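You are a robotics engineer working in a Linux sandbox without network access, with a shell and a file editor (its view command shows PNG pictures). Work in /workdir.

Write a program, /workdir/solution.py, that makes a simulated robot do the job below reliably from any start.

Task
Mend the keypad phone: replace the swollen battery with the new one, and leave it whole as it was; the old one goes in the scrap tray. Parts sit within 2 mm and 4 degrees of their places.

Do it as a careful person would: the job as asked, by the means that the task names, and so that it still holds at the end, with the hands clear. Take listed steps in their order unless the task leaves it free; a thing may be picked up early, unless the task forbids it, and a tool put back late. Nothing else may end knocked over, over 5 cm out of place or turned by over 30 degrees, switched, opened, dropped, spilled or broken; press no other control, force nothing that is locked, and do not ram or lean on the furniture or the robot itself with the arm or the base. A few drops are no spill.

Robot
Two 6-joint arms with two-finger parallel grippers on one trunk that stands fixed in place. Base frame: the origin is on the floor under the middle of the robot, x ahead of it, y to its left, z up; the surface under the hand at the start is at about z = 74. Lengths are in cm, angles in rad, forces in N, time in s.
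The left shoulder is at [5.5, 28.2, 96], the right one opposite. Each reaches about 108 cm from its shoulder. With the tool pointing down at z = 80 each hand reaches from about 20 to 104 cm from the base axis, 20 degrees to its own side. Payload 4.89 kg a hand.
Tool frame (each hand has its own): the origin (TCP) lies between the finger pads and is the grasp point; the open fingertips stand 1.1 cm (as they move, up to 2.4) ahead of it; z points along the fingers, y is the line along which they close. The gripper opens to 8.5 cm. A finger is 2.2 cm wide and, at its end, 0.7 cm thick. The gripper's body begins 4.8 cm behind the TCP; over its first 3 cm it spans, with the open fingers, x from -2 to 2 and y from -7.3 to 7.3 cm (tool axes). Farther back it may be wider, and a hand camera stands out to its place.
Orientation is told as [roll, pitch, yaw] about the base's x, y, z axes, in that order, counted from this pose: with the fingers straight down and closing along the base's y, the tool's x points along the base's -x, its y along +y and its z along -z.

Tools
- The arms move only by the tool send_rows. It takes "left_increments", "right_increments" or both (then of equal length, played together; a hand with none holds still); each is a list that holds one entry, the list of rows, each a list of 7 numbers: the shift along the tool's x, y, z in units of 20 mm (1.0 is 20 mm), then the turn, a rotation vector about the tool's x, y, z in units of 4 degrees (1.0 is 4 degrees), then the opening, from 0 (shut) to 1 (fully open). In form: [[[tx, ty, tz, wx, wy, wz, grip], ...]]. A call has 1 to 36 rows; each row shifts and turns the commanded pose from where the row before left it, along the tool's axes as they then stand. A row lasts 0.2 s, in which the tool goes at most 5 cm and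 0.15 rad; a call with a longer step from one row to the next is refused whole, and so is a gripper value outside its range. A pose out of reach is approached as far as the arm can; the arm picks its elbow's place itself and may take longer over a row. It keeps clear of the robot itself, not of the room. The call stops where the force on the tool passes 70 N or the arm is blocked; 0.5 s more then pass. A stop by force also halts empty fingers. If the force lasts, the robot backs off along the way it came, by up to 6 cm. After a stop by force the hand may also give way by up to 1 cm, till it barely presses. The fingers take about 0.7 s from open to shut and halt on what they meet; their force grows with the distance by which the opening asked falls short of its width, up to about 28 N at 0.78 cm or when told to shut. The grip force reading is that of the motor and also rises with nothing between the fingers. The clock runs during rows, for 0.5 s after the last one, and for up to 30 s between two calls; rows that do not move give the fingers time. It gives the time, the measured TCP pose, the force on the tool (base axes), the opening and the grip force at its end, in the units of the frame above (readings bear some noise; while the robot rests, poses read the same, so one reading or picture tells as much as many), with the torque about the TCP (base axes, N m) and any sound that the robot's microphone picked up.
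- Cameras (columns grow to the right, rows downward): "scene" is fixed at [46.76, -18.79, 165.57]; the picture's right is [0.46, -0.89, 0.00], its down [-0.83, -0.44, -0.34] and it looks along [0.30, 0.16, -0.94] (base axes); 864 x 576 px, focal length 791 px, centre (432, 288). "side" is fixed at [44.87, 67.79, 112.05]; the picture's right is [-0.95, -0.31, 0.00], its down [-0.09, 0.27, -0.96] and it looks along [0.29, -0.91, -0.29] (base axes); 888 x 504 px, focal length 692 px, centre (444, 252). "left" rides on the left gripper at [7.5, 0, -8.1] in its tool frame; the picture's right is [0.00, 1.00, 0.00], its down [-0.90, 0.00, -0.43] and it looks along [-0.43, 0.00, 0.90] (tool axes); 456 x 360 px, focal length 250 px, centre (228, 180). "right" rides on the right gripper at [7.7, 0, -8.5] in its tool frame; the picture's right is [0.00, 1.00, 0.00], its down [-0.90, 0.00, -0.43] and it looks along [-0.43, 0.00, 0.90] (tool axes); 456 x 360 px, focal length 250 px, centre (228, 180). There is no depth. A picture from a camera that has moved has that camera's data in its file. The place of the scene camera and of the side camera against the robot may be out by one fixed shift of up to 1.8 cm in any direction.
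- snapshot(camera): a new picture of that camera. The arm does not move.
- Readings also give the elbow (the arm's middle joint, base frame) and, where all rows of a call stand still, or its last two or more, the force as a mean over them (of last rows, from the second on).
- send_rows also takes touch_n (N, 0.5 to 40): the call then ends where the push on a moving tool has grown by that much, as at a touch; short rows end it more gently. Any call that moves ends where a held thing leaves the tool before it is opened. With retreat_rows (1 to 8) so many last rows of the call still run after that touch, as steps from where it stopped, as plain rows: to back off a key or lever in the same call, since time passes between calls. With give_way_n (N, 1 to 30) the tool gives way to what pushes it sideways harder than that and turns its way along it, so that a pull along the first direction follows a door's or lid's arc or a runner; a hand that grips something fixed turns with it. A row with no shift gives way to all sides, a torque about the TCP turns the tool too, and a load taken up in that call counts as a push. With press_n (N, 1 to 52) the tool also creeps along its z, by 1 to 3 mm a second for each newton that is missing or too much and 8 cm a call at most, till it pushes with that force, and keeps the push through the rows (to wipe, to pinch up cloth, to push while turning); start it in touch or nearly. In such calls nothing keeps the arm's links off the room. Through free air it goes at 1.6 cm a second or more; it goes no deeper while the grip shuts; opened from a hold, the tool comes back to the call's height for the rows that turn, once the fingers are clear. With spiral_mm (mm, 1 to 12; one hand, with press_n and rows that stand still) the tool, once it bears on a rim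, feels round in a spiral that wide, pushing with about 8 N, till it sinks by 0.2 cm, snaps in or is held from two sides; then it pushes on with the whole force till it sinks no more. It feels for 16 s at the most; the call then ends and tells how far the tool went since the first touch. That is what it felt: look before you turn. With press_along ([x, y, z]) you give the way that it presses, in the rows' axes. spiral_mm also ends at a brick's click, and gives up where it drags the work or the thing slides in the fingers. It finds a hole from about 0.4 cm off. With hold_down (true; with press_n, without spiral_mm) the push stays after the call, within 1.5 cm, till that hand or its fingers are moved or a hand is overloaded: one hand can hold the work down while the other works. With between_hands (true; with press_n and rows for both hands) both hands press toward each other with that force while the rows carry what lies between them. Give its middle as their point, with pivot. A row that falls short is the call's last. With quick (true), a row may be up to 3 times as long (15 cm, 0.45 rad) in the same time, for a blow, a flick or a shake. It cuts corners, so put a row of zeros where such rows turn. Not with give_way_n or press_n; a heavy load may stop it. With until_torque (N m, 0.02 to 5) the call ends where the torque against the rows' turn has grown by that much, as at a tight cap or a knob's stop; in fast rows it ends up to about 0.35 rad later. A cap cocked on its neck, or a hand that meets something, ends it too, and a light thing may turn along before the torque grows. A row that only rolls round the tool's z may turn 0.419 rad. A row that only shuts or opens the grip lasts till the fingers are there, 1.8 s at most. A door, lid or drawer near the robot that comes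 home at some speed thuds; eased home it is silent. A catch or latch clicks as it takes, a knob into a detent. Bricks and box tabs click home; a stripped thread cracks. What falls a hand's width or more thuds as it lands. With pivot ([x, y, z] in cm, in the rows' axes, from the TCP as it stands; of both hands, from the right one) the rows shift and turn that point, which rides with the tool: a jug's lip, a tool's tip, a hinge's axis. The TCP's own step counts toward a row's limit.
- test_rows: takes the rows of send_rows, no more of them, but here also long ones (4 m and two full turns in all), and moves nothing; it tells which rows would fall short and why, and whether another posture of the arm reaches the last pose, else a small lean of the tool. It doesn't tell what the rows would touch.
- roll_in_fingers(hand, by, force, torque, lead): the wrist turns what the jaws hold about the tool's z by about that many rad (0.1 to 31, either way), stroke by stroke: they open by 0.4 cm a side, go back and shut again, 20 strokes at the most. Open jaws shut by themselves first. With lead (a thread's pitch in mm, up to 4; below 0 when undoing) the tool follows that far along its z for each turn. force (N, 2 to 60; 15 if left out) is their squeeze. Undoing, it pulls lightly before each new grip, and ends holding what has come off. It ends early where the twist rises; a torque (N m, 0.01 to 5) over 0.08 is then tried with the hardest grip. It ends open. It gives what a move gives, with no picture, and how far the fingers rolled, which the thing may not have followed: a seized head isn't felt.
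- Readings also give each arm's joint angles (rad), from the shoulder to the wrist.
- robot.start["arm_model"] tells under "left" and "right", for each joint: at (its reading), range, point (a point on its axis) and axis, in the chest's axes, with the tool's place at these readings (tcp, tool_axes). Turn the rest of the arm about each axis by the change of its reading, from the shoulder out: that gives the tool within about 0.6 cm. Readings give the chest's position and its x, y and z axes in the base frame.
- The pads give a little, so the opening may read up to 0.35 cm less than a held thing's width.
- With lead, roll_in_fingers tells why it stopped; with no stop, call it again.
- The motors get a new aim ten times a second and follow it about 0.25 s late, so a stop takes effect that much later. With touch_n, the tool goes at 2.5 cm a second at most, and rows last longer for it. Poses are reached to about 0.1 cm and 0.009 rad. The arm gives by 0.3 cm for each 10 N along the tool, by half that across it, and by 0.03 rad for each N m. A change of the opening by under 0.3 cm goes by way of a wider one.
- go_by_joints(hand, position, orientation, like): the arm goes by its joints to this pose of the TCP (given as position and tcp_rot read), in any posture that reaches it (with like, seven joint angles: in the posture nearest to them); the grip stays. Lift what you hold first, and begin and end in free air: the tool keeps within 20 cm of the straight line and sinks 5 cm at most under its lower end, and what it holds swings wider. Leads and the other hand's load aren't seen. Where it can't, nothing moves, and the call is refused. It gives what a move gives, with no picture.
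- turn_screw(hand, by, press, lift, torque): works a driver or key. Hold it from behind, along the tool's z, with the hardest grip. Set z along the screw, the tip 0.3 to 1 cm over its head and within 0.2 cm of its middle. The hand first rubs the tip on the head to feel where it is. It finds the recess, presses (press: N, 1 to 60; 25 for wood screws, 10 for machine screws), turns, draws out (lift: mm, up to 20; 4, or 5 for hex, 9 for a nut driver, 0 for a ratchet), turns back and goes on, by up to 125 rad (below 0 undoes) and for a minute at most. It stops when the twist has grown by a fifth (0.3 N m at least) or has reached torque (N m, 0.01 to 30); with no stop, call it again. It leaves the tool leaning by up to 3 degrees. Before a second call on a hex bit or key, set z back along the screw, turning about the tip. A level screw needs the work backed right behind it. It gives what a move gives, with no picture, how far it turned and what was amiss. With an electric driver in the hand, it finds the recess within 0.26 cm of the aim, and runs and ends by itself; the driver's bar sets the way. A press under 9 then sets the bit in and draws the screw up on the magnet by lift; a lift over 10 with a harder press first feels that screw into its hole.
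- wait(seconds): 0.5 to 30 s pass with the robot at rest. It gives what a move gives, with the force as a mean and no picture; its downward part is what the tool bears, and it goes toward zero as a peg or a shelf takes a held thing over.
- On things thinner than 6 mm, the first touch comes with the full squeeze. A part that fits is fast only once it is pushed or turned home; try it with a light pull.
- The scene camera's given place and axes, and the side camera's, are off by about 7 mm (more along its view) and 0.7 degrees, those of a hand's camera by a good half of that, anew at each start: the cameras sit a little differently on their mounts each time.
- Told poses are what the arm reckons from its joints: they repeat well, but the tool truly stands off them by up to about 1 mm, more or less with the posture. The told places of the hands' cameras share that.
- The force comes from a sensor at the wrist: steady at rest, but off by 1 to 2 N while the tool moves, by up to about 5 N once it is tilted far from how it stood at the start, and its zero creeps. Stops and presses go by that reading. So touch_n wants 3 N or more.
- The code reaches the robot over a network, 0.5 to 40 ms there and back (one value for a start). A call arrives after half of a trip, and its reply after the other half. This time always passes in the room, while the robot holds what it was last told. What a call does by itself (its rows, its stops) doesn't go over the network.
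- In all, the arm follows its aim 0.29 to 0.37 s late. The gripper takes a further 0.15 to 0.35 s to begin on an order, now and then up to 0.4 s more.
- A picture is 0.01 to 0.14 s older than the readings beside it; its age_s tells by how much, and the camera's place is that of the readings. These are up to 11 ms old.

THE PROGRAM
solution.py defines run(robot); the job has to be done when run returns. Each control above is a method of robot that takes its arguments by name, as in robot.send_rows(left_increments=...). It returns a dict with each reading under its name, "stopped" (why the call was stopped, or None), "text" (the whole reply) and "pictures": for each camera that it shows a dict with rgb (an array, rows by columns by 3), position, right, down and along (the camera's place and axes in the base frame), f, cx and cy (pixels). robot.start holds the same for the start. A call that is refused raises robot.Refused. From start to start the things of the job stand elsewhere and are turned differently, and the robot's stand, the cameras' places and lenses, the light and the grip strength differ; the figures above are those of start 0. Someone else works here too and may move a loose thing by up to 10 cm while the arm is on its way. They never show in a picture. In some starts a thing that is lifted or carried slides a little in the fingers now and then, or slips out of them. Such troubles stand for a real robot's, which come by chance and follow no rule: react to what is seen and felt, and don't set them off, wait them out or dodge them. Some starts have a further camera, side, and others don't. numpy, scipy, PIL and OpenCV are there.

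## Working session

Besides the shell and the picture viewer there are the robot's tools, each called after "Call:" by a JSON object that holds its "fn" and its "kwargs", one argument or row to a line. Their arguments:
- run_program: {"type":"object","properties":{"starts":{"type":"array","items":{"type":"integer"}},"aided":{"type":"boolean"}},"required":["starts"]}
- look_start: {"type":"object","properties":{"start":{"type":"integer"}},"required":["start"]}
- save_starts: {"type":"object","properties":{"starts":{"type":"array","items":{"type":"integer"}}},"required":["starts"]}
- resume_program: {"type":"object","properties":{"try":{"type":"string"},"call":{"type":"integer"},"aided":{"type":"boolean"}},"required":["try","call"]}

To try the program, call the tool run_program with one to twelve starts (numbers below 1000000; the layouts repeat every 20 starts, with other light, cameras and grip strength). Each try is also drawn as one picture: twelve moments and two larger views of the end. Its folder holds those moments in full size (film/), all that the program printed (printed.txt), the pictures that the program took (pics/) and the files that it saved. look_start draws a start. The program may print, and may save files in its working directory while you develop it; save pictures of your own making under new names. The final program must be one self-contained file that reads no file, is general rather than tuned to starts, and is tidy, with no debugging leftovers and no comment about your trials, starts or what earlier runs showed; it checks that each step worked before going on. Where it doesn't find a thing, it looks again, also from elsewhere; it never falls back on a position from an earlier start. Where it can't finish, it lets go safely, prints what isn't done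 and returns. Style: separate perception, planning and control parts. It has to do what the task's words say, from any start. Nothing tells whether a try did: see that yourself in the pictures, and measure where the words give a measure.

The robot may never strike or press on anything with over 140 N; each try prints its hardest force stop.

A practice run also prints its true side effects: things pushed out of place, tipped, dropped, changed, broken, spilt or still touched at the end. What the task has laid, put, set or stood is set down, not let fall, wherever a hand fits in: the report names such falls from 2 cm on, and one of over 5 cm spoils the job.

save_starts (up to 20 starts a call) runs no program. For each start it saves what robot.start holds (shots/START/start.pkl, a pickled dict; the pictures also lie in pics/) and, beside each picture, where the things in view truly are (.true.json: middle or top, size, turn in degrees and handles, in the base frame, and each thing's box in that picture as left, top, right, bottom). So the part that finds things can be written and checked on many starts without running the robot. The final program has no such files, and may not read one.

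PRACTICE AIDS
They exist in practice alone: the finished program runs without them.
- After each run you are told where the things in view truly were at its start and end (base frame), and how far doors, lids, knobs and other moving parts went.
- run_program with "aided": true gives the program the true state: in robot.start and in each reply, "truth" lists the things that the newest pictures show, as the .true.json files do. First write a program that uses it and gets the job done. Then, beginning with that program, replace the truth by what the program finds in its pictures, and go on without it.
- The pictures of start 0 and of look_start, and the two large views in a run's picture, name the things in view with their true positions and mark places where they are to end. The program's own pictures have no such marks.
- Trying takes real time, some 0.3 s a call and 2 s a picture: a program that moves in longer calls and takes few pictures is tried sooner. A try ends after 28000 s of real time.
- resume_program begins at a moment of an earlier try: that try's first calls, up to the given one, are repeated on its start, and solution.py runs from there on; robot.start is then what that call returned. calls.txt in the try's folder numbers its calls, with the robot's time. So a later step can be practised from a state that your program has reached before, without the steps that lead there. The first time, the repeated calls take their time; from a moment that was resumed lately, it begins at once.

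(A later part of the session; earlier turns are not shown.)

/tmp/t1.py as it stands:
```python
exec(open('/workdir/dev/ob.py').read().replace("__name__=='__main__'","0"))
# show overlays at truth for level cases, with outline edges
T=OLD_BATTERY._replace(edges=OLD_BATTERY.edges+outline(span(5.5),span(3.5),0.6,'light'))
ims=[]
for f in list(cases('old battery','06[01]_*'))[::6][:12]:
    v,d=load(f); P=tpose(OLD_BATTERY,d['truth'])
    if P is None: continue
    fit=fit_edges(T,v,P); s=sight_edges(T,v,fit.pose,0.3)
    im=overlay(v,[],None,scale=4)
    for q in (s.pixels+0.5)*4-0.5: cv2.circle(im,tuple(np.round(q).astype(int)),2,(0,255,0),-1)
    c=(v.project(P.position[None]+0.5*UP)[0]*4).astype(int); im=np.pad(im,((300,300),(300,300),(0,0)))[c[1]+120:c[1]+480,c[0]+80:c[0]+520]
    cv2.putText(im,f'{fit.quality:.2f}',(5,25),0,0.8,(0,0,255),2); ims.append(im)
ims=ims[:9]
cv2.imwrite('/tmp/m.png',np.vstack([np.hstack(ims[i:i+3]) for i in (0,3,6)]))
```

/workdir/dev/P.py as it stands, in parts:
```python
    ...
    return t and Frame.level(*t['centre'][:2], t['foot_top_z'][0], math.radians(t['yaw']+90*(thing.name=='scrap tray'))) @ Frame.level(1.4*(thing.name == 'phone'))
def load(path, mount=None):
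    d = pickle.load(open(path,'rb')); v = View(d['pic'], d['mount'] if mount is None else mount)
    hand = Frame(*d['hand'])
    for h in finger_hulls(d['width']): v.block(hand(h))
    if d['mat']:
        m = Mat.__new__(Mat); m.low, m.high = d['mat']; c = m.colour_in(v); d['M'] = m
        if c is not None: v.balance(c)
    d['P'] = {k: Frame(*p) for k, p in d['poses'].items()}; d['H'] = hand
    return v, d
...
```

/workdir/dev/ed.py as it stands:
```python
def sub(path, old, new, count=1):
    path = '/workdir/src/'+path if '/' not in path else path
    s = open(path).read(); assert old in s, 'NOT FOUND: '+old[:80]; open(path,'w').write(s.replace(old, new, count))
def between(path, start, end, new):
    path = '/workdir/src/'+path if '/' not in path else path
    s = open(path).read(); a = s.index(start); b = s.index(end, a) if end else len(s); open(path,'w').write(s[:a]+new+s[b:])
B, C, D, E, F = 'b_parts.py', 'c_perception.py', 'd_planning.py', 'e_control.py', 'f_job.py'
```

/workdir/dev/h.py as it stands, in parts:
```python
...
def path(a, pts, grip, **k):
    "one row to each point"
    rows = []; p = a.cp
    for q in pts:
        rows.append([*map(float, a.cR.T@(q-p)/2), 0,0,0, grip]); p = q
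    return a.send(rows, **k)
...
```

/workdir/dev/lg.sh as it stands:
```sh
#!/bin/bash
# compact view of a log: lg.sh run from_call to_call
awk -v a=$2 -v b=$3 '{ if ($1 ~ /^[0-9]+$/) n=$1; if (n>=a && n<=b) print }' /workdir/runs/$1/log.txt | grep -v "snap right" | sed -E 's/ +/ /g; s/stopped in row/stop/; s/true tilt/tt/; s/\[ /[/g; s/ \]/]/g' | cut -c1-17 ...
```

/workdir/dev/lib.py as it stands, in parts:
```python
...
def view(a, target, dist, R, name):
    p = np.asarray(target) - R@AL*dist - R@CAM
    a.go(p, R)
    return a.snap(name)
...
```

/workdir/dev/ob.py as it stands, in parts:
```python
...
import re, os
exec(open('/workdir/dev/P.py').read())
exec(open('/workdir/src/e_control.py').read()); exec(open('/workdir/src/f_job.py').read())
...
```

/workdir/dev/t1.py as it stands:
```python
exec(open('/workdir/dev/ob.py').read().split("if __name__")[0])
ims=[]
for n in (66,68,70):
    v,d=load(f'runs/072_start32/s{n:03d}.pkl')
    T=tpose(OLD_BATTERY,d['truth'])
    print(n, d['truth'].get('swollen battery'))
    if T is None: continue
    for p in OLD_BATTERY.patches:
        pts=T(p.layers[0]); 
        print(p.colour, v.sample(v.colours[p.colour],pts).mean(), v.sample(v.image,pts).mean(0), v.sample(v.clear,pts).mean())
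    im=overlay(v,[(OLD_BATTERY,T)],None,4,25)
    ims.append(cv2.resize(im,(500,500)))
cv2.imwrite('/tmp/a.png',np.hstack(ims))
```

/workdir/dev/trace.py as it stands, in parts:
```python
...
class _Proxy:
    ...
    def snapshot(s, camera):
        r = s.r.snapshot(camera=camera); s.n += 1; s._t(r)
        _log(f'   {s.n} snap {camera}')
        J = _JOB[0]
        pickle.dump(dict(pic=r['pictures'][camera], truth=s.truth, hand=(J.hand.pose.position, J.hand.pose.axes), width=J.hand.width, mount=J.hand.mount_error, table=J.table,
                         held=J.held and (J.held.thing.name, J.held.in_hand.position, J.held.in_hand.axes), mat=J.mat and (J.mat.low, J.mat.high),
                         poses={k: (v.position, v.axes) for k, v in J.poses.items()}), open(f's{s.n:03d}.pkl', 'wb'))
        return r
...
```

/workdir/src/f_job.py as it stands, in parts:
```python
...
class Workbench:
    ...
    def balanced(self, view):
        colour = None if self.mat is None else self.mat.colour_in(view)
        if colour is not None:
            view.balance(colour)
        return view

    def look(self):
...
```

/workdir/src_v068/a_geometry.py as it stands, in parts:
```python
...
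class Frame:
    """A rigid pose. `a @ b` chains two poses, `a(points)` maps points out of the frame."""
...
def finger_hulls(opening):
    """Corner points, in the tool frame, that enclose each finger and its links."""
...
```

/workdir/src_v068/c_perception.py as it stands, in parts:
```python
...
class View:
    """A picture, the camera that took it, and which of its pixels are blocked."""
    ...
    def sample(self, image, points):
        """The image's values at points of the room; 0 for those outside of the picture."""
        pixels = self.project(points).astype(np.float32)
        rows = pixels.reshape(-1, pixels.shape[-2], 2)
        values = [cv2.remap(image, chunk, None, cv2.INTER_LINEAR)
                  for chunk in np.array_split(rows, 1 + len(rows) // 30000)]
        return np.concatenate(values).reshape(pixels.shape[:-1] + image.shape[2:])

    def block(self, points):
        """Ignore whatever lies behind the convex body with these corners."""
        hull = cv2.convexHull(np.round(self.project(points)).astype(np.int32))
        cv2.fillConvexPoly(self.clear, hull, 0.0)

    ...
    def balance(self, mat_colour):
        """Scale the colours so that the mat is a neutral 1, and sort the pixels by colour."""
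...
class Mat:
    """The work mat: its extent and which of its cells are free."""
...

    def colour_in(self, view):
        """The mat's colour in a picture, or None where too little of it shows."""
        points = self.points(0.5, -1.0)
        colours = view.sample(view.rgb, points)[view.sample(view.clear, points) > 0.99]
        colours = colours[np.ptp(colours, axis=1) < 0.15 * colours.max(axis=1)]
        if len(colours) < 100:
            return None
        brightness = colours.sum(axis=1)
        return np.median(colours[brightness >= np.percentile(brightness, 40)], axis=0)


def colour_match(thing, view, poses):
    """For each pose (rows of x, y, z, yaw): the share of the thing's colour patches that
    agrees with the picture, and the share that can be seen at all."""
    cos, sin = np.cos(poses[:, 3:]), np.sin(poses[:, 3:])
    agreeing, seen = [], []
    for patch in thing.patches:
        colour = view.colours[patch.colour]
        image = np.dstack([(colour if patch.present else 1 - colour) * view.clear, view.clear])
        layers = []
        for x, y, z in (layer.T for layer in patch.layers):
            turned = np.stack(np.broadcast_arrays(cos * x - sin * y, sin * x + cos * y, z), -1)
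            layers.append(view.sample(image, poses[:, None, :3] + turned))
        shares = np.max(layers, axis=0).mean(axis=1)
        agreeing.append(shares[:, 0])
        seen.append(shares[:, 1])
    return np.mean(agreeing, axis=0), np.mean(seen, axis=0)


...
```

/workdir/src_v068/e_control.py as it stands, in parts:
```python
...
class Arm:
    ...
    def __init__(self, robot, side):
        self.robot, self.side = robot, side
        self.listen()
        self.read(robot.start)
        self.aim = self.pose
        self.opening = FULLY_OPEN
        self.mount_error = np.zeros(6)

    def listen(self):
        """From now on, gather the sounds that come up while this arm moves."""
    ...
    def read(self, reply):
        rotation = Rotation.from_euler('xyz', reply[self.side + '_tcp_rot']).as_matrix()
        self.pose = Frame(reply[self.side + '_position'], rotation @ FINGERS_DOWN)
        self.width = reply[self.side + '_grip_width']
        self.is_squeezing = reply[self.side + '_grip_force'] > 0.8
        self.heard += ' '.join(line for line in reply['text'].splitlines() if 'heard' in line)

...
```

```bash
cd /workdir && cat > /tmp/e.py <<'EOF'
exec(open('/workdir/dev/ed.py').read())
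between(C, "    def colour_in(self, view):", "def colour_match", '''    def colour_in(self, view, earlier):
        """The mat's colour in a picture; `earlier` is its last colour in this camera, if any."""
        points = self.CELLS[self.free] if earlier is None else self.points(0.5, -1.0)
        colours = view.sample(view.rgb, points)[view.sample(view.clear, points) > 0.99]
        if len(colours) >= 100:
            tints = colours / (np.median(colours, axis=0) if earlier is None else earlier)
            colours = colours[np.ptp(tints, axis=1) < 0.12 * tints.max(axis=1)]
        if len(colours) < 100:
            return earlier
        brightness = colours.sum(axis=1)
        return np.median(colours[brightness >= np.percentile(brightness, 40)], axis=0)


''')
sub(F, '''        colour = None if self.mat is None else self.mat.colour_in(view)
        if colour is not None:
            view.balance(colour)
        return view
''', '''        """The view without its camera's colour cast."""
        if self.mat is not None:
            self.hand.mat_colour = self.mat.colour_in(view, self.hand.mat_colour)
        if self.hand.mat_colour is not None:
            view.balance(self.hand.mat_colour)
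        return view
''')
sub(E, "        self.mount_error = np.zeros(6)\n", "        self.mount_error = np.zeros(6)\n        self.mat_colour = None\n")
sub('/workdir/dev/trace.py', "mount=J.hand.mount_error,", "mount=J.hand.mount_error, mc=J.hand.mat_colour,")
sub('/workdir/dev/P.py', "c = m.colour_in(v); d['M'] = m", "m.free = np.all((Mat.CELLS[...,:2] > m.low[:2]+1) & (Mat.CELLS[...,:2] < m.high[:2]-1), -1); c = m.colour_in(v, d.get('mc') if d.get('mc') is not None else _first(path, d)); d['M'] = m")
sub('/workdir/dev/P.py', "def load(", '''_F = {}
def _first(path, d):
    import os
    if not d['mount'].any() : return None
    key = (os.path.dirname(path), tuple(d['mount']))
    if key not in _F:
        for f in sorted(glob.glob(key[0]+'/s*.pkl')):
            e = pickle.load(open(f,'rb'))
            if np.array_equal(e['mount'], d['mount']):
                v = View(e['pic'], e['mount']); m = Mat.__new__(Mat); m.low, m.high = e['mat']; m.free = np.all((Mat.CELLS[...,:2] > m.low[:2]+1) & (Mat.CELLS[...,:2] < m.high[:2]-1), -1)
                for h in finger_hulls(e['width']): v.block(Frame(*e['hand'])(h))
                _F[key] = m.colour_in(v, None); break
    return _F[key]
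def load(''')
EOF
python3 /tmp/e.py && python3 dev/t1.py && python3 dev/sm.py 072_start31 072_start35 072_start38 072_start39
```

```text
66 {'name': 'swollen battery', 'centre': [72.1, -9.5, 75.5], 'size': [5.6, 3.6, 0.6], 'yaw': 168.0, 'tilt': 0, 'foot_top_z': [75.2, 75.8]}
yellow 0.0 [1.141 1.24  0.391] 1.0
stain 0.0 [0.651 0.788 0.768] 1.0
grey 1.0 [0.935 1.179 1.244] 1.0
grey 1.0 [0.684 0.835 0.834] 1.0
68 {'name': 'swollen battery', 'centre': [72.1, -9.5, 75.5], 'size': [5.6, 3.6, 0.6], 'yaw': 168.0, 'tilt': 0, 'foot_top_z': [75.2, 75.8]}
yellow 0.9036458 [1.524 1.332 0.512] 1.0
stain 0.99562556 [1.031 0.982 0.878] 1.0
grey 1.0 [1.203 1.194 1.171] 1.0
grey 1.0 [1.074 1.03  0.945] 1.0
70 {'name': 'swollen battery', 'centre': [72.1, -9.5, 75.5], 'size': [5.6, 3.6, 0.6], 'yaw': 168.0, 'tilt': 0, 'foot_top_z': [75.2, 75.8]}
yellow 0.99930817 [1.373 1.271 0.529] 1.0
stain 0.16826771 [0.94  0.955 0.913] 1.0
grey 1.0 [1.089 1.151 1.188] 1.0
grey 1.0 [0.963 0.987 0.963] 1.0
072_start31 COV <pop> 0.01 COV LOO <pop> FREE across FREE liftoff !left@61 FREE -0.10 FREE search SCRAP -0.01 SCRAP NB search fetch layout !left@111 NB fetch [@132 did not shut on new b.] NB fetch layout 0.38 NB 0.10 NB SE SE search !left@174 SE SE layout -0.08 NB SE 0.57 SE press <snap> SE BC <snap> -0.00 BC
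072_start35 COV <pop> 0.03 COV LOO <pop> FREE across FREE liftoff FREE SCRAP -0.00 SCRAP NB -0.01 NB SE UNCOVER LOO FREE 0.00 FREE NB SE SE !left@127 0.63 SE press <snap> SE BC <snap> 0.00 BC
072_start38 COV <pop> 0.03 COV LOO <pop> FREE across FREE liftoff FREE SCRAP 0.01 SCRAP NB search search 0.04 NB SE search search 0.62 SE press <snap> SE BC search search <snap> 0.01 BC
072_start39 COV <pop> 0.02 COV LOO <pop> FREE across FREE liftoff FREE SCRAP 0.02 SCRAP NB 0.02 NB SE !left@95 SE 0.48 SE press <snap> SE BC 0.17 <snap> 0.00 BC
```

```bash
cd /workdir && dev/lg.sh 072_start31 52 135
```

```text
 52 [97.5] r n=1 p=[59.68 11.9 77.65] F=[-0.1 -0.1 0.4] w=3.8 gf=20.0 
lay_seal_across
 53 [101.3] r n=16 p=[59.71 11.9 77.94] F=[0.9 0.8 3.4] w=3.73 gf=19.4 
 54 [103.0] r n=1 p=[59.7 11.89 77.93] F=[-0.3 -0.1 0.4] w=5.52 gf=0.0 
 55 [104.1] r n=2 p=[59.64 11.86 80.94] F=[-0.1 -0.3 -0.2] w=5.52 gf=0.1 
free_battery old battery
 56 [105.9] r n=2 p=[59.64 11.87 80.96] F=[-0.2 -0.3 -0.2] w=8.51 gf=0.2 
 find seal: [59.57 11.91 75.28] yaw -168.6 tilt 0.0 ERR [0.03 -0.02 0.08] -0.6 tt 0 q=[1.0]
 find phone: [59.64 11.9 74.08] yaw -78.3 tilt 0.0 ERR [-0.08 -0.04 0.08] -0.3 tt 0 q=[0.56, 0.56, 1.0, 0.56, 1.0]
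 find back cover: [50.99 1.9 74.08] yaw -78.3 tilt 0.0 ERR [-0.12 -0.09 0.08] -0.3 tt 0 q=[0.98]
lift_seal_off
 58 [109.4] r n=13 p=[59.69 11.89 81.02] F=[0.2 0.1 0.5] w=7.52 gf=0.1 
 59 [112.7] r n=13 touch_n p=[59.72 11.91 76.18] F=[-0.1 -0.6 0.6] w=7.52 gf=0.1 
 60 [114.8] r n=1 p=[59.71 11.91 76.18] F=[0.5 -0.7 0.7] w=6.33 gf=2.4 
 61 [115.8] r n=7 p=[59.71 11.82 77.12] F=[1.1 -0.3 -0.4] w=7.68 gf=0.3 stop 3 the held thing left the tool; the commanded pose is now the measured one
 62 [117.9] r n=7 p=[50.98 1.97 77.26] F=[0. -0.1 0.1] w=6.21 gf=0.0 
 63 [119.6] r n=5 touch_n p=[51. 1.98 76.14] F=[0.3 0.1 0.7] w=6.21 gf=0.0 
 64 [120.8] r n=1 p=[51. 1.97 76.14] F=[0.4 -0.2 0.7] w=7.52 gf=0.0 
 65 [122.1] r n=3 p=[50.97 1.95 81.07] F=[0.2 -0.2 -0.1] w=7.52 gf=0.0 
free_battery old battery
 66 [123.8] r n=5 p=[59.55 11.96 81.05] F=[-0.1 0.1 0.1] w=8.51 gf=0.1 
 find old battery: [59.63 11.93 75.28] yaw -169.0 tilt 0.0 ERR [-0.04 -0.03 0.08] -0.0 tt 0 q=[0.8, 0.8, 0.8, 0.8, 0.8, 0.55, 0.57, 0.57, 0.39, 0.57, 0.8, 0.8, 0.8, 0.8, 0.8, 
 find seal: [55.6 8.53 74.98] yaw -166.5 tilt 15.5 ERR [-0.05 -0.23 0.98] +0.5 tt 16 q=[0.6, 0.6, 0.6, 0.58, 0.6, 1.0]
 68 [127.5] r n=12 p=[55.63 8.51 81.06] F=[0.2 -0.1 0.6] w=8.51 gf=0.1 
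 find seal: [55.59 8.51 75.12] yaw -166.6 tilt 16.8 ERR [-0.04 -0.21 1.12] +0.4 tt 16 q=[1.0]
 find phone: [59.71 11.92 74.08] yaw -78.1 tilt 0.0 ERR [-0.08 0.03 0.08] -0.1 tt 0 q=[0.75, 0.75, 0.75, 0.75, 0.75, 0.75, 0.75, 0.75, 0.75, 0.75, 0.74]
 find back cover: [51.01 1.87 74.08] yaw -77.9 tilt 0.0 ERR [-0.09 -0.08 0.08] +0.1 tt 0 q=[1.0]
take seal
 70 [131.5] r n=15 touch_n p=[55.12 7.98 77.46] F=[-0.4 -0.5 0.4] w=5.52 gf=0.0 
 71 [133.0] r n=1 p=[55.1 7.99 77.51] F=[-0.3 -0.6 0.8] w=2.99 gf=2.7 
lower
 72 [135.7] r n=10 p=[51.02 1.86 81.48] F=[0.3 0.1 0.3] w=2.99 gf=2.8 
 73 [139.8] r n=19 touch_n p=[51. 1.84 77.52] F=[0.6 -0.2 0.5] w=2.99 gf=2.3 stop 18 TOUCH
 -> lower -0.1031554929327001 
 74 [141.5] r n=1 p=[51. 1.84 77.53] F=[0.3 -0.3 0.5] w=8.51 gf=0.0 
 75 [142.6] r n=2 p=[51.01 1.83 81.09] F=[0.4 -0.4 -0.3] w=8.51 gf=0.1 
free_battery old battery
 76 [145.9] r n=13 p=[55.52 8.49 81.08] F=[0.2 -0.2 0.3] w=8.51 gf=0.1 
 find old battery: None (true [59.7, 11.9, 75.5] -168.0 t0) q=[0.0, 0.0, 0.0, 0.0, 0.0, 0.0, 0.0, 0.0, 0.0, 0.0, 0.0, 0.0, 0.0, 0.0, 0.0, 0.0]
search old battery
 78 [149.8] r n=14 p=[58.58 8.53 93.95] F=[-0.3 0. -0.4] w=8.51 gf=0.0 
 find old battery: [59.77 11.95 75.28] yaw -168.8 tilt 0.0 ERR [-0.08 -0.04 0.08] -0.8 tt 0 q=[0.0, 0.83, 0.83, 0.83, 0.82, 0.83, 0.7, 0.72, 0.72, 0.7, 0.71, 0.85]
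 80 [153.6] r n=14 p=[59.79 11.99 81.06] F=[0.1 -0.4 0.3] w=8.51 gf=0.1 
 find old battery: [59.7 11.95 75.28] yaw -168.5 tilt 0.0 ERR [-0.01 -0.05 0.08] -0.5 tt 0 q=[0.96]
 find seal: [51.18 1.95 75.13] yaw -168.1 tilt 0.0 ERR [0.01 -0.05 0.13] -0.1 tt 0 q=[0.93, 0.93, 1.0, 0.93, 0.93]
scrap_old_battery
 82 [154.9] r n=2 p=[59.71 11.94 81.07] F=[0.4 -0.4 0.4] w=8.51 gf=0.1 
 find old battery: [59.7 11.95 75.28] yaw -168.6 tilt 0.0 ERR [-0.01 -0.05 0.08] -0.6 tt 0 q=[0.94, 0.94, 0.94, 0.94, 0.94]
take old battery
 84 [157.9] r n=11 touch_n p=[59.7 12. 77.4] F=[0.7 -0.3 0.3] w=6.65 gf=0.1 
 85 [159.8] r n=1 p=[59.7 12. 77.41] F=[0.2 -0.4 0.3] w=5.59 gf=21.9 
 86 [163.7] r n=16 p=[70.13 -7.51 79.15] F=[0.5 0.4 0.] w=5.59 gf=21.2 
 find scrap tray: [67.47 -6.97 74.08] yaw -0.2 tilt 0.0 ERR [-0.03 -0.03 0.08] -0.2 tt 0 q=[0.96]
lower
 88 [165.1] r n=3 p=[67.5 -6.98 79.05] F=[-0.1 -0.5 -0.5] w=5.59 gf=21.5 
 89 [168.2] r n=15 touch_n p=[67.54 -6.99 76.6] F=[0. -0.3 1.6] w=5.59 gf=21.5 stop 13 TOUCH
 -> lower -0.010164676975506381 
 90 [169.5] r n=1 p=[67.54 -6.99 76.59] F=[0.2 -0.2 0.5] w=6.6 gf=0.0 
 91 [170.8] r n=3 p=[67.49 -7. 81.04] F=[0.3 -0.2 0.] w=6.6 gf=0.0 
scrap_old_battery
 92 [171.9] r n=2 p=[67.48 -7. 81.05] F=[0.1 0. 0.] w=8.51 gf=0.0 
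 find old battery: [67.4 -6.99 74.48] yaw 89.9 tilt 0.0 ERR [0.01 0. 0.08] -0.1 tt 0 q=[1.0]
 find scrap tray: [67.43 -6.97 74.08] yaw -0.2 tilt 0.0 ERR [-0.03 -0.07 0.08] -0.2 tt 0 q=[1.0]
fit new battery
search new battery
 94 [174.5] r n=9 p=[55.03 18.31 94.] F=[0.6 -0.6 -0.1] w=8.51 gf=0.0 
 find new battery: [73.04 23.93 75.38] yaw -78.0 tilt 0.0 ERR [0.02 0.24 0.08] +0.0 tt 0 q=[0.89, 0.89, 0.89, 0.88, 0.88]
 96 [178.2] r n=14 p=[70.23 21.06 81.14] F=[0.2 -0.1 0.6] w=8.51 gf=0.0 
 find new battery: [72.8 23.97 75.38] yaw -78.1 tilt 0.0 ERR [-0.07 0.01 0.08] -0.1 tt 0 q=[0.91, 0.91, 0.91, 0.91, 0.91]
fetch new battery
let_go
 98 [182.8] r n=19 p=[49.75 -41.93 101.99] F=[0.1 -0.1 -0.1] w=8.51 gf=0.1 
calibrate phone
 99 [186.3] l n=14 p=[59.58 11.83 81.05] F=[-0.3 0.8 0.3] w=8.49 gf=0.0 
 100 snap left
 find phone: [59.27 12.22 74.08] yaw -78.1 tilt 0.0 ERR [-0.47 -0.33 0.08] -0.1 tt 0 q=[0.47, 0.47, 0.47, 0.47, 0.48, 0.47, 0.47, 0.48, 0.47, 0.47, 1.0]
 101 [188.1] l n=4 p=[51.79 13.78 84.03] F=[0.1 0.3 -0.2] w=8.49 gf=0.1 
 102 snap left
 103 [192.4] l n=18 p=[58.83 14.2 85.07] F=[-0.4 0.8 -0.2] w=8.49 gf=0.0 
 104 snap left
 105 [194.9] l n=9 p=[59.05 13.19 82.14] F=[-0.1 0.7 0.] w=8.49 gf=0.1 
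 106 snap left
 CAL [1.0, 1.0, 1.0, 1.0] [-0.4 -0.21 0.61 0.08 -0.13 -0.6]
 107 [198.1] l n=11 p=[72.74 24.01 81.12] F=[-0.3 0.1 -0.1] w=8.49 gf=0.0 
 108 snap left
 find new battery: [72.89 24.01 75.38] yaw -77.5 tilt 0.0 ERR [-0.09 0.11 0.08] +0.5 tt 0 q=[0.91, 0.91, 0.91, 0.91, 0.91]
take new battery
 109 [200.9] l n=10 touch_n p=[72.89 23.99 77.87] F=[0.1 0.7 -0.1] w=4.99 gf=0.1 
 110 [202.9] l n=1 p=[72.88 23.99 77.88] F=[-0.3 -0.1 -0.3] w=3.61 gf=21.2 
lay_out new battery
lower
 111 [205.0] l n=17 p=[65.85 20.76 79.34] F=[0.1 0.9 -1.9] w=0.0 gf=18.0 stop 8 the held thing left the tool; the commanded pose is now the measured one
 112 [205.9] l n=1 p=[65.97 20.77 79.48] F=[-0.3 0.6 -0.3] w=0.0 gf=17.4 
 113 [206.8] l n=1 p=[65.97 20.77 79.49] F=[-0.3 0.4 -0.6] w=0.0 gf=17.3 
 114 [207.6] l n=1 p=[65.97 20.77 79.49] F=[0.1 0.7 -0.2] w=0.0 gf=17.6 
 115 [208.5] l n=1 p=[65.97 20.77 79.49] F=[-0.2 0.6 -0.3] w=0.0 gf=17.7 
let_go
 116 [209.4] l n=1 p=[65.94 20.78 81.24] F=[0.2 0.5 -0.4] w=0.0 gf=17.7 
 117 [212.9] l n=14 p=[44.95 52. 102.04] F=[0.3 0.2 -0.3] w=0.0 gf=18.0 
## Trying again: the new battery slipped from the fingers.
let_go
fit new battery
 118 [217.3] r n=19 p=[66.11 20.82 81.24] F=[0. -0.6 0.] w=8.51 gf=0.0 
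 find new battery: [71.52 23.32 75.34] yaw -78.4 tilt 24.7 ERR [0. 0.12 0.84] -0.4 tt 24 q=[0.33, 0.33, 0.35, 0.45, 0.33, 0.89]
 120 [218.7] r n=2 p=[69.79 21.56 81.22] F=[-0.6 -0.3 0.6] w=8.51 gf=0.0 
 find new battery: [71.49 23.39 75.26] yaw -78.2 tilt 23.5 ERR [-0.07 0.1 0.76] -0.2 tt 24 q=[0.9]
fetch new battery
let_go
 122 [223.2] r n=19 p=[49.86 -41.98 101.99] F=[0.2 0.2 0.4] w=8.51 gf=0.1 
 123 [226.7] l n=14 p=[71.56 23.35 81.15] F=[0.1 0.6 -0.3] w=8.51 gf=0.0 
 124 snap left
 find new battery: [71.58 23.39 75.26] yaw -77.7 tilt 23.6 ERR [-0.05 0.19 0.76] +0.3 tt 24 q=[0.9]
take new battery
 125 [230.8] l n=17 touch_n p=[70.57 23.15 77.66] F=[0.3 -0.5 -0.3] w=5.04 gf=0.5 stop 17 TOUCH
 126 [231.7] l n=1 p=[70.56 23.18 77.93] F=[0.7 0.1 -0.6] w=4.99 gf=0.0 
 127 [233.1] l n=1 p=[70.56 23.15 78.05] F=[0.6 -0.3 1.9] w=0.0 gf=17.4 
 128 [234.0] l n=1 p=[70.56 23.15 78.05] F=[0.4 -0.4 2.3] w=0.0 gf=18.3 
 129 [234.9] l n=1 p=[70.56 23.15 78.05] F=[0.3 -0.1 2.3] w=0.0 gf=18.0 
 130 [235.7] l n=1 p=[70.56 23.15 78.05] F=[0.5 0. 1.9] w=0.0 gf=17.8 
let_go
 131 [236.8] l n=2 p=[70.58 23.18 81.08] F=[0.2 0.4 -0.9] w=0.0 gf=18.3 
 132 [240.3] l n=14 p=[44.96 51.91 101.97] F=[-0.4 0.4 -0.5] w=0.0 gf=17.9 
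## Trying again: the fingers did not shut on the new battery.
let_go
fit new battery
 133 [244.9] r n=19 p=[69.75 21.55 81.17] F=[-0.5 -0.5 0.3] w=8.51 gf=0.3 
 find new battery: [71.85 23.44 75.32] yaw -78.3 tilt 25.7 ERR [-0.1 0.18 0.82] -0.3 tt 26 q=[0.93]
fetch new battery
let_go
 135 [249.4] r n=19 p=[49.99 -42.04 101.98] F=[-0.2 -0.1 0.6] w=8.51 gf=0.2 
```

```bash
cd /workdir && dev/lg.sh 072_start31 135 215 | cut -c1-150
```

```text
 135 [249.4] r n=19 p=[49.99 -42.04 101.98] F=[-0.2 -0.1 0.6] w=8.51 gf=0.2 
 136 [252.9] l n=14 p=[71.88 23.49 81.02] F=[0. 0.2 0.5] w=8.51 gf=0.0 
 137 snap left
 find new battery: [71.93 23.47 75.36] yaw -77.8 tilt 26.0 ERR [-0.12 0.26 0.86] +0.2 tt 26 q=[0.9]
take new battery
 138 [258.5] l n=24 touch_n p=[71.37 23.43 76.65] F=[0.2 0.3 -0.3] w=6.65 gf=0.0 
 139 [260.4] l n=1 p=[71.33 23.39 76.84] F=[0.4 -0.1 1.5] w=5.59 gf=21.5 
lay_out new battery
lower
 140 [265.0] l n=19 p=[49.13 12.77 81.01] F=[0. 0.5 -0.6] w=5.59 gf=21.6 
 141 [269.0] l n=23 touch_n p=[49.18 12.77 76.05] F=[-0.4 0.7 -0.1] w=5.59 gf=21.3 stop 18 TOUCH
 -> lower 0.37599940143105925 
 142 [270.3] l n=1 p=[49.18 12.77 76.05] F=[-0.1 0.4 -0.3] w=6.6 gf=0.0 
 143 [271.6] l n=3 p=[49.11 12.81 81.07] F=[-0.3 0.3 -0.6] w=6.6 gf=0.0 
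let_go
 144 [274.8] l n=13 p=[45.05 52.07 101.88] F=[-0.1 -0.4 -0.5] w=6.6 gf=0.1 
fit new battery
 145 [278.7] r n=16 p=[49. 12.84 81.18] F=[-0.1 -0.8 0.5] w=8.51 gf=0.0 
 find new battery: [49.06 12.86 74.08] yaw -77.6 tilt 0.0 ERR [-0.05 0.07 0.08] -0.6 tt 0 q=[0.93, 0.93, 0.93, 0.93, 0.93]
take new battery
 147 [282.1] r n=13 touch_n p=[49.09 12.9 76.63] F=[-0.2 0.1 0.6] w=4.99 gf=0.0 
 148 [284.1] r n=1 p=[49.09 12.9 76.63] F=[-0.2 0.5 0.6] w=3.61 gf=21.2 
insert new battery
 149 [286.6] r n=9 p=[58.28 16.51 79.6] F=[-0.3 0.3 -0.4] w=3.61 gf=22.5 
 held[0.03 -0.03 0.] new battery: [58.27 16.45 77.05] yaw -78.6 tilt 0.2 ERR [-0.06 -0.02 0.05] -0.6 tt 0 q=[0.88, 0.88, 0.88, 0.88, 0.88]
 find phone: [59.65 11.94 74.08] yaw -78.2 tilt 0.0 ERR [-0.11 -0.01 0.08] -0.2 tt 0 q=[0.0, 0.0, 0.0, 0.0, 0.0, 1.0]
lower
 151 [288.3] r n=4 p=[59.7 12.06 79.56] F=[-0.4 0.7 0.1] w=3.61 gf=21.6 
 152 [291.6] r n=17 touch_n p=[59.66 12.02 77.73] F=[-0.2 -0.4 0.8] w=3.61 gf=21.5 stop 14 TOUCH
 -> lower 0.10018939220192635 
 153 [292.9] r n=1 p=[59.66 12.02 77.74] F=[0. 0.2 0.4] w=4.99 gf=0.1 
 154 [294.0] r n=2 p=[59.62 12. 81.08] F=[-0.6 -0.1 -0.4] w=4.99 gf=0.1 
fit new battery
 155 [295.1] r n=2 p=[59.63 12.01 81.1] F=[-0.4 -0.1 -0.1] w=8.51 gf=0.0 
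 find new battery: [59.66 11.97 75.08] yaw -78.2 tilt 0.0 ERR [-0.08 -0.02 0.08] -0.2 tt 0 q=[0.93, 0.93, 0.93, 0.93, 0.93]
 find phone: [59.67 11.93 74.08] yaw -78.3 tilt 0.0 ERR [-0.1 0. 0.08] -0.3 tt 0 q=[1.0]
fit seal
 157 [298.5] r n=13 p=[51.15 1.94 81.08] F=[0.2 0.2 0.5] w=8.51 gf=0.0 
 find seal: [51.11 1.92 75.13] yaw -168.2 tilt 0.0 ERR [0.08 -0.04 0.13] -0.2 tt 0 q=[1.0]
take seal
 159 [301.3] r n=10 touch_n p=[51.11 1.94 77.69] F=[-0.2 0.1 0.7] w=5.52 gf=0.1 
 160 [303.6] r n=1 p=[51.12 1.94 77.67] F=[-0.4 -0.1 1.1] w=2.83 gf=2.9 
insert seal
 161 [307.2] r n=15 p=[58.81 16.14 79.5] F=[-0.6 -0.3 0.3] w=2.97 gf=0.1 
 162 [308.1] r n=1 p=[58.82 16.13 79.52] F=[-0.7 -0.2 0.5] w=2.97 gf=0.1 
 163 [309.0] r n=1 p=[58.82 16.13 79.51] F=[-0.6 0.1 0.5] w=2.97 gf=0.0 
 164 [309.9] r n=1 p=[58.82 16.13 79.51] F=[-0.9 0. 0.3] w=2.97 gf=0.1 
## Trying again: the seal slipped from the fingers.
let_go
 165 [310.7] r n=1 p=[58.81 16.1 81.13] F=[-0.4 0.3 -0.4] w=2.97 gf=0.1 
fit seal
 166 [312.5] r n=2 p=[58.87 16.18 81.04] F=[-0.6 0.1 0.1] w=8.51 gf=0.1 
 find seal: None q=[]
search seal
 168 [316.1] r n=14 p=[61.78 16.06 94.09] F=[-0.3 0. 0.7] w=8.51 gf=0.0 
 find seal: [51.2 2.13 75.13] yaw 11.4 tilt 0.0 ERR [-0.05 -0.22 0.13] +179.4 tt 0 q=[1.0]
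 170 [321.9] r n=25 p=[51.21 2.06 81.14] F=[0.2 0.3 0.1] w=8.51 gf=0.0 
 find seal: [51.21 2.02 75.13] yaw 11.7 tilt 0.0 ERR [-0.04 -0.11 0.13] +179.7 tt 0 q=[1.0]
take seal
 172 [324.7] r n=10 touch_n p=[51.22 2.11 77.66] F=[-0.2 -0.1 0.8] w=5.52 gf=0.0 
 173 [326.2] r n=1 p=[51.16 2.07 77.69] F=[-0.9 0.4 2.8] w=2.97 gf=2.7 
insert seal
 174 [328.2] r n=15 p=[53.63 6.69 79.65] F=[-0.5 0.2 0.4] w=2.83 gf=0.1 stop 8 the held thing left the tool; the commanded pose is now the measured on
 175 [329.8] r n=1 p=[53.59 6.63 79.57] F=[-0.4 0.2 0.1] w=3.04 gf=0.0 
 176 [330.6] r n=1 p=[53.59 6.63 79.57] F=[-0.1 0.2 0.2] w=3.04 gf=0.0 
 177 [331.5] r n=1 p=[53.59 6.63 79.57] F=[-0.2 0.3 0.] w=3.04 gf=0.0 
 178 [332.4] r n=1 p=[53.59 6.63 79.57] F=[-0.1 0.1 0.1] w=3.04 gf=0.0 
## Trying again: the seal slipped from the fingers.
let_go
 179 [333.2] r n=1 p=[53.56 6.61 80.95] F=[-0.4 0.4 -0.2] w=3.04 gf=0.1 
fit seal
 180 [335.0] r n=2 p=[53.65 6.54 81.09] F=[-0.5 0.2 0.1] w=8.51 gf=0.1 
 find seal: [52.34 4.44 75.13] yaw -4.4 tilt 0.0 ERR [-0.04 -0.05 0.13] +179.6 tt 0 q=[1.0]
 182 [336.4] r n=3 p=[52.31 4.43 81.06] F=[-0.2 0.3 0.7] w=8.51 gf=0.0 
 find seal: [52.33 4.41 75.13] yaw -4.5 tilt 0.0 ERR [-0.03 -0.01 0.13] +179.5 tt 0 q=[1.0]
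 find phone: [59.7 11.89 74.08] yaw -78.3 tilt 0.0 ERR [-0.06 0.02 0.08] -0.3 tt 0 q=[1.0]
take seal
 184 [339.2] r n=10 touch_n p=[52.36 4.39 77.61] F=[-0.2 0.1 1.1] w=5.47 gf=0.0 
 185 [341.4] r n=1 p=[52.36 4.38 77.73] F=[-0.4 0.2 0.9] w=3.2 gf=2.1 
insert seal
 186 [344.7] r n=13 p=[58.81 16.03 79.64] F=[-0.3 -0.1 0.2] w=3.04 gf=0.1 
 187 [345.6] r n=1 p=[58.83 16.02 79.65] F=[-0.6 0. 0.5] w=3.04 gf=0.1 
 188 [346.4] r n=1 p=[58.83 16.02 79.65] F=[-0.4 -0.1 0.2] w=3.04 gf=0.0 
 189 [347.3] r n=1 p=[58.83 16.01 79.65] F=[-0.3 -0.1 0.3] w=3.04 gf=0.1 
## Trying again: the seal slipped from the fingers.
let_go
 190 [348.2] r n=1 p=[58.81 16.04 81.1] F=[0. 0.1 0.1] w=3.04 gf=0.0 
fit seal
 191 [349.9] r n=2 p=[58.8 16.04 81.08] F=[-0.2 0.7 -0.2] w=8.49 gf=0.1 
 find seal: [53.8 7.48 74.48] yaw -26.3 tilt 13.9 ERR [0.08 0.06 0.48] +179.7 tt 14 q=[0.57, 0.4, 0.58, 0.58, 0.41, 0.98]
 193 [352.5] r n=8 p=[53.84 7.48 81.11] F=[0.3 0.4 0.] w=8.49 gf=0.0 
 find seal: [53.92 7.44 74.63] yaw -26.7 tilt 14.3 ERR [-0.04 0.05 0.63] +179.3 tt 14 q=[1.0]
 find phone: [59.7 11.91 74.08] yaw -78.4 tilt 0.0 ERR [-0.08 0.03 0.08] -0.4 tt 0 q=[1.0]
take seal
 195 [356.5] r n=16 touch_n p=[54.19 7.94 76.99] F=[-0.1 0.3 0.5] w=5.57 gf=0.0 
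 196 [358.2] r n=1 p=[54.2 7.94 77.01] F=[0.2 0.8 0.7] w=3.15 gf=2.0 
lay_out seal
lower
 197 [361.8] r n=14 p=[71.07 11.68 80.87] F=[-0.6 0.3 -0.1] w=3.08 gf=2.3 
 198 [366.0] r n=20 touch_n p=[71.06 11.69 76.45] F=[-0.2 0.1 1.2] w=3.08 gf=2.1 stop 19 TOUCH
 -> lower -0.07752491670454731 
 199 [367.7] r n=1 p=[71.06 11.69 76.45] F=[0. 0.3 0.5] w=8.51 gf=0.0 
 200 [369.0] r n=3 p=[71.02 11.68 81.08] F=[-0.1 0. -0.2] w=8.51 gf=0.0 
fit new battery
 201 [370.4] r n=4 p=[59.7 12.03 81.1] F=[0.4 0.2 0.5] w=8.51 gf=0.0 
 find new battery: [59.69 11.96 75.08] yaw -78.1 tilt 0.0 ERR [-0.06 -0. 0.08] -0.1 tt 0 q=[0.93, 0.93, 0.93, 0.93, 0.93]
 find phone: [59.69 11.93 74.08] yaw -78.2 tilt 0.0 ERR [-0.1 0.02 0.08] -0.2 tt 0 q=[1.0]
fit seal
 203 [372.1] r n=4 p=[71.06 11.75 81.08] F=[-0.4 -0.2 0.4] w=8.51 gf=0.0 
 find seal: [71.11 11.73 74.08] yaw -78.4 tilt 0.0 ERR [0.02 -0.02 0.08] +179.6 tt 0 q=[1.0]
take seal
 205 [375.5] r n=13 touch_n p=[71.02 11.74 76.55] F=[-0.1 0.6 0.6] w=5.52 gf=0.1 
 206 [377.2] r n=1 p=[71.06 11.74 76.6] F=[-0.7 0.2 2.2] w=3.04 gf=3.2 
insert seal
 207 [380.1] r n=11 p=[58.81 16.21 79.45] F=[0.3 0.3 0.] w=3.04 gf=3.0 
 held[-0.01 0.01 0.] seal: [58.8 16.21 76.93] yaw -78.7 tilt 0.5 ERR [0.01 0. 0.13] +179.3 tt 1 q=[1.0]
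 find phone: [59.67 11.95 74.08] yaw -78.1 tilt 0.0 ERR [-0.12 0. 0.08] -0.1 tt 0 q=[1.0]
lower
 209 [381.7] r n=4 p=[59.69 11.95 79.54] F=[-0.4 0.1 -0.4] w=3.04 gf=2.8 
 210 [384.0] r n=17 touch_n p=[59.67 11.97 78.17] F=[0.2 0.3 0.6] w=2.99 gf=1.8 stop 9 TOUCH
 -> lower 0.5699100623574225 
 211 [385.5] r n=1 p=[59.68 11.98 78.19] F=[0. 0.4 0.1] w=8.49 gf=0.0 
 212 [386.6] r n=2 p=[59.64 11.98 81.04] F=[-0.1 -0.2 -0.1] w=8.49 gf=0.1 
fit seal
 213 [387.6] r n=2 p=[59.75 11.93 81.13] F=[-0.1 0.4 -0.4] w=8.49 gf=0.0 
 find seal: [59.66 12.01 75.08] yaw -78.3 tilt 0.0 ERR [0.12 0.02 -0.02] +179.7 tt 0 q=[1.0]
 find phone: [59.66 11.93 74.08] yaw -78.2 tilt 0.0 ERR [-0.11 -0. 0.08] -0.2 tt 0 q=[1.0]
press_home seal
 215 [389.5] r n=2 p=[56.75 11.34 81.1] F=[-0.2 0.3 0.4] w=5.29 gf=0.1 
```

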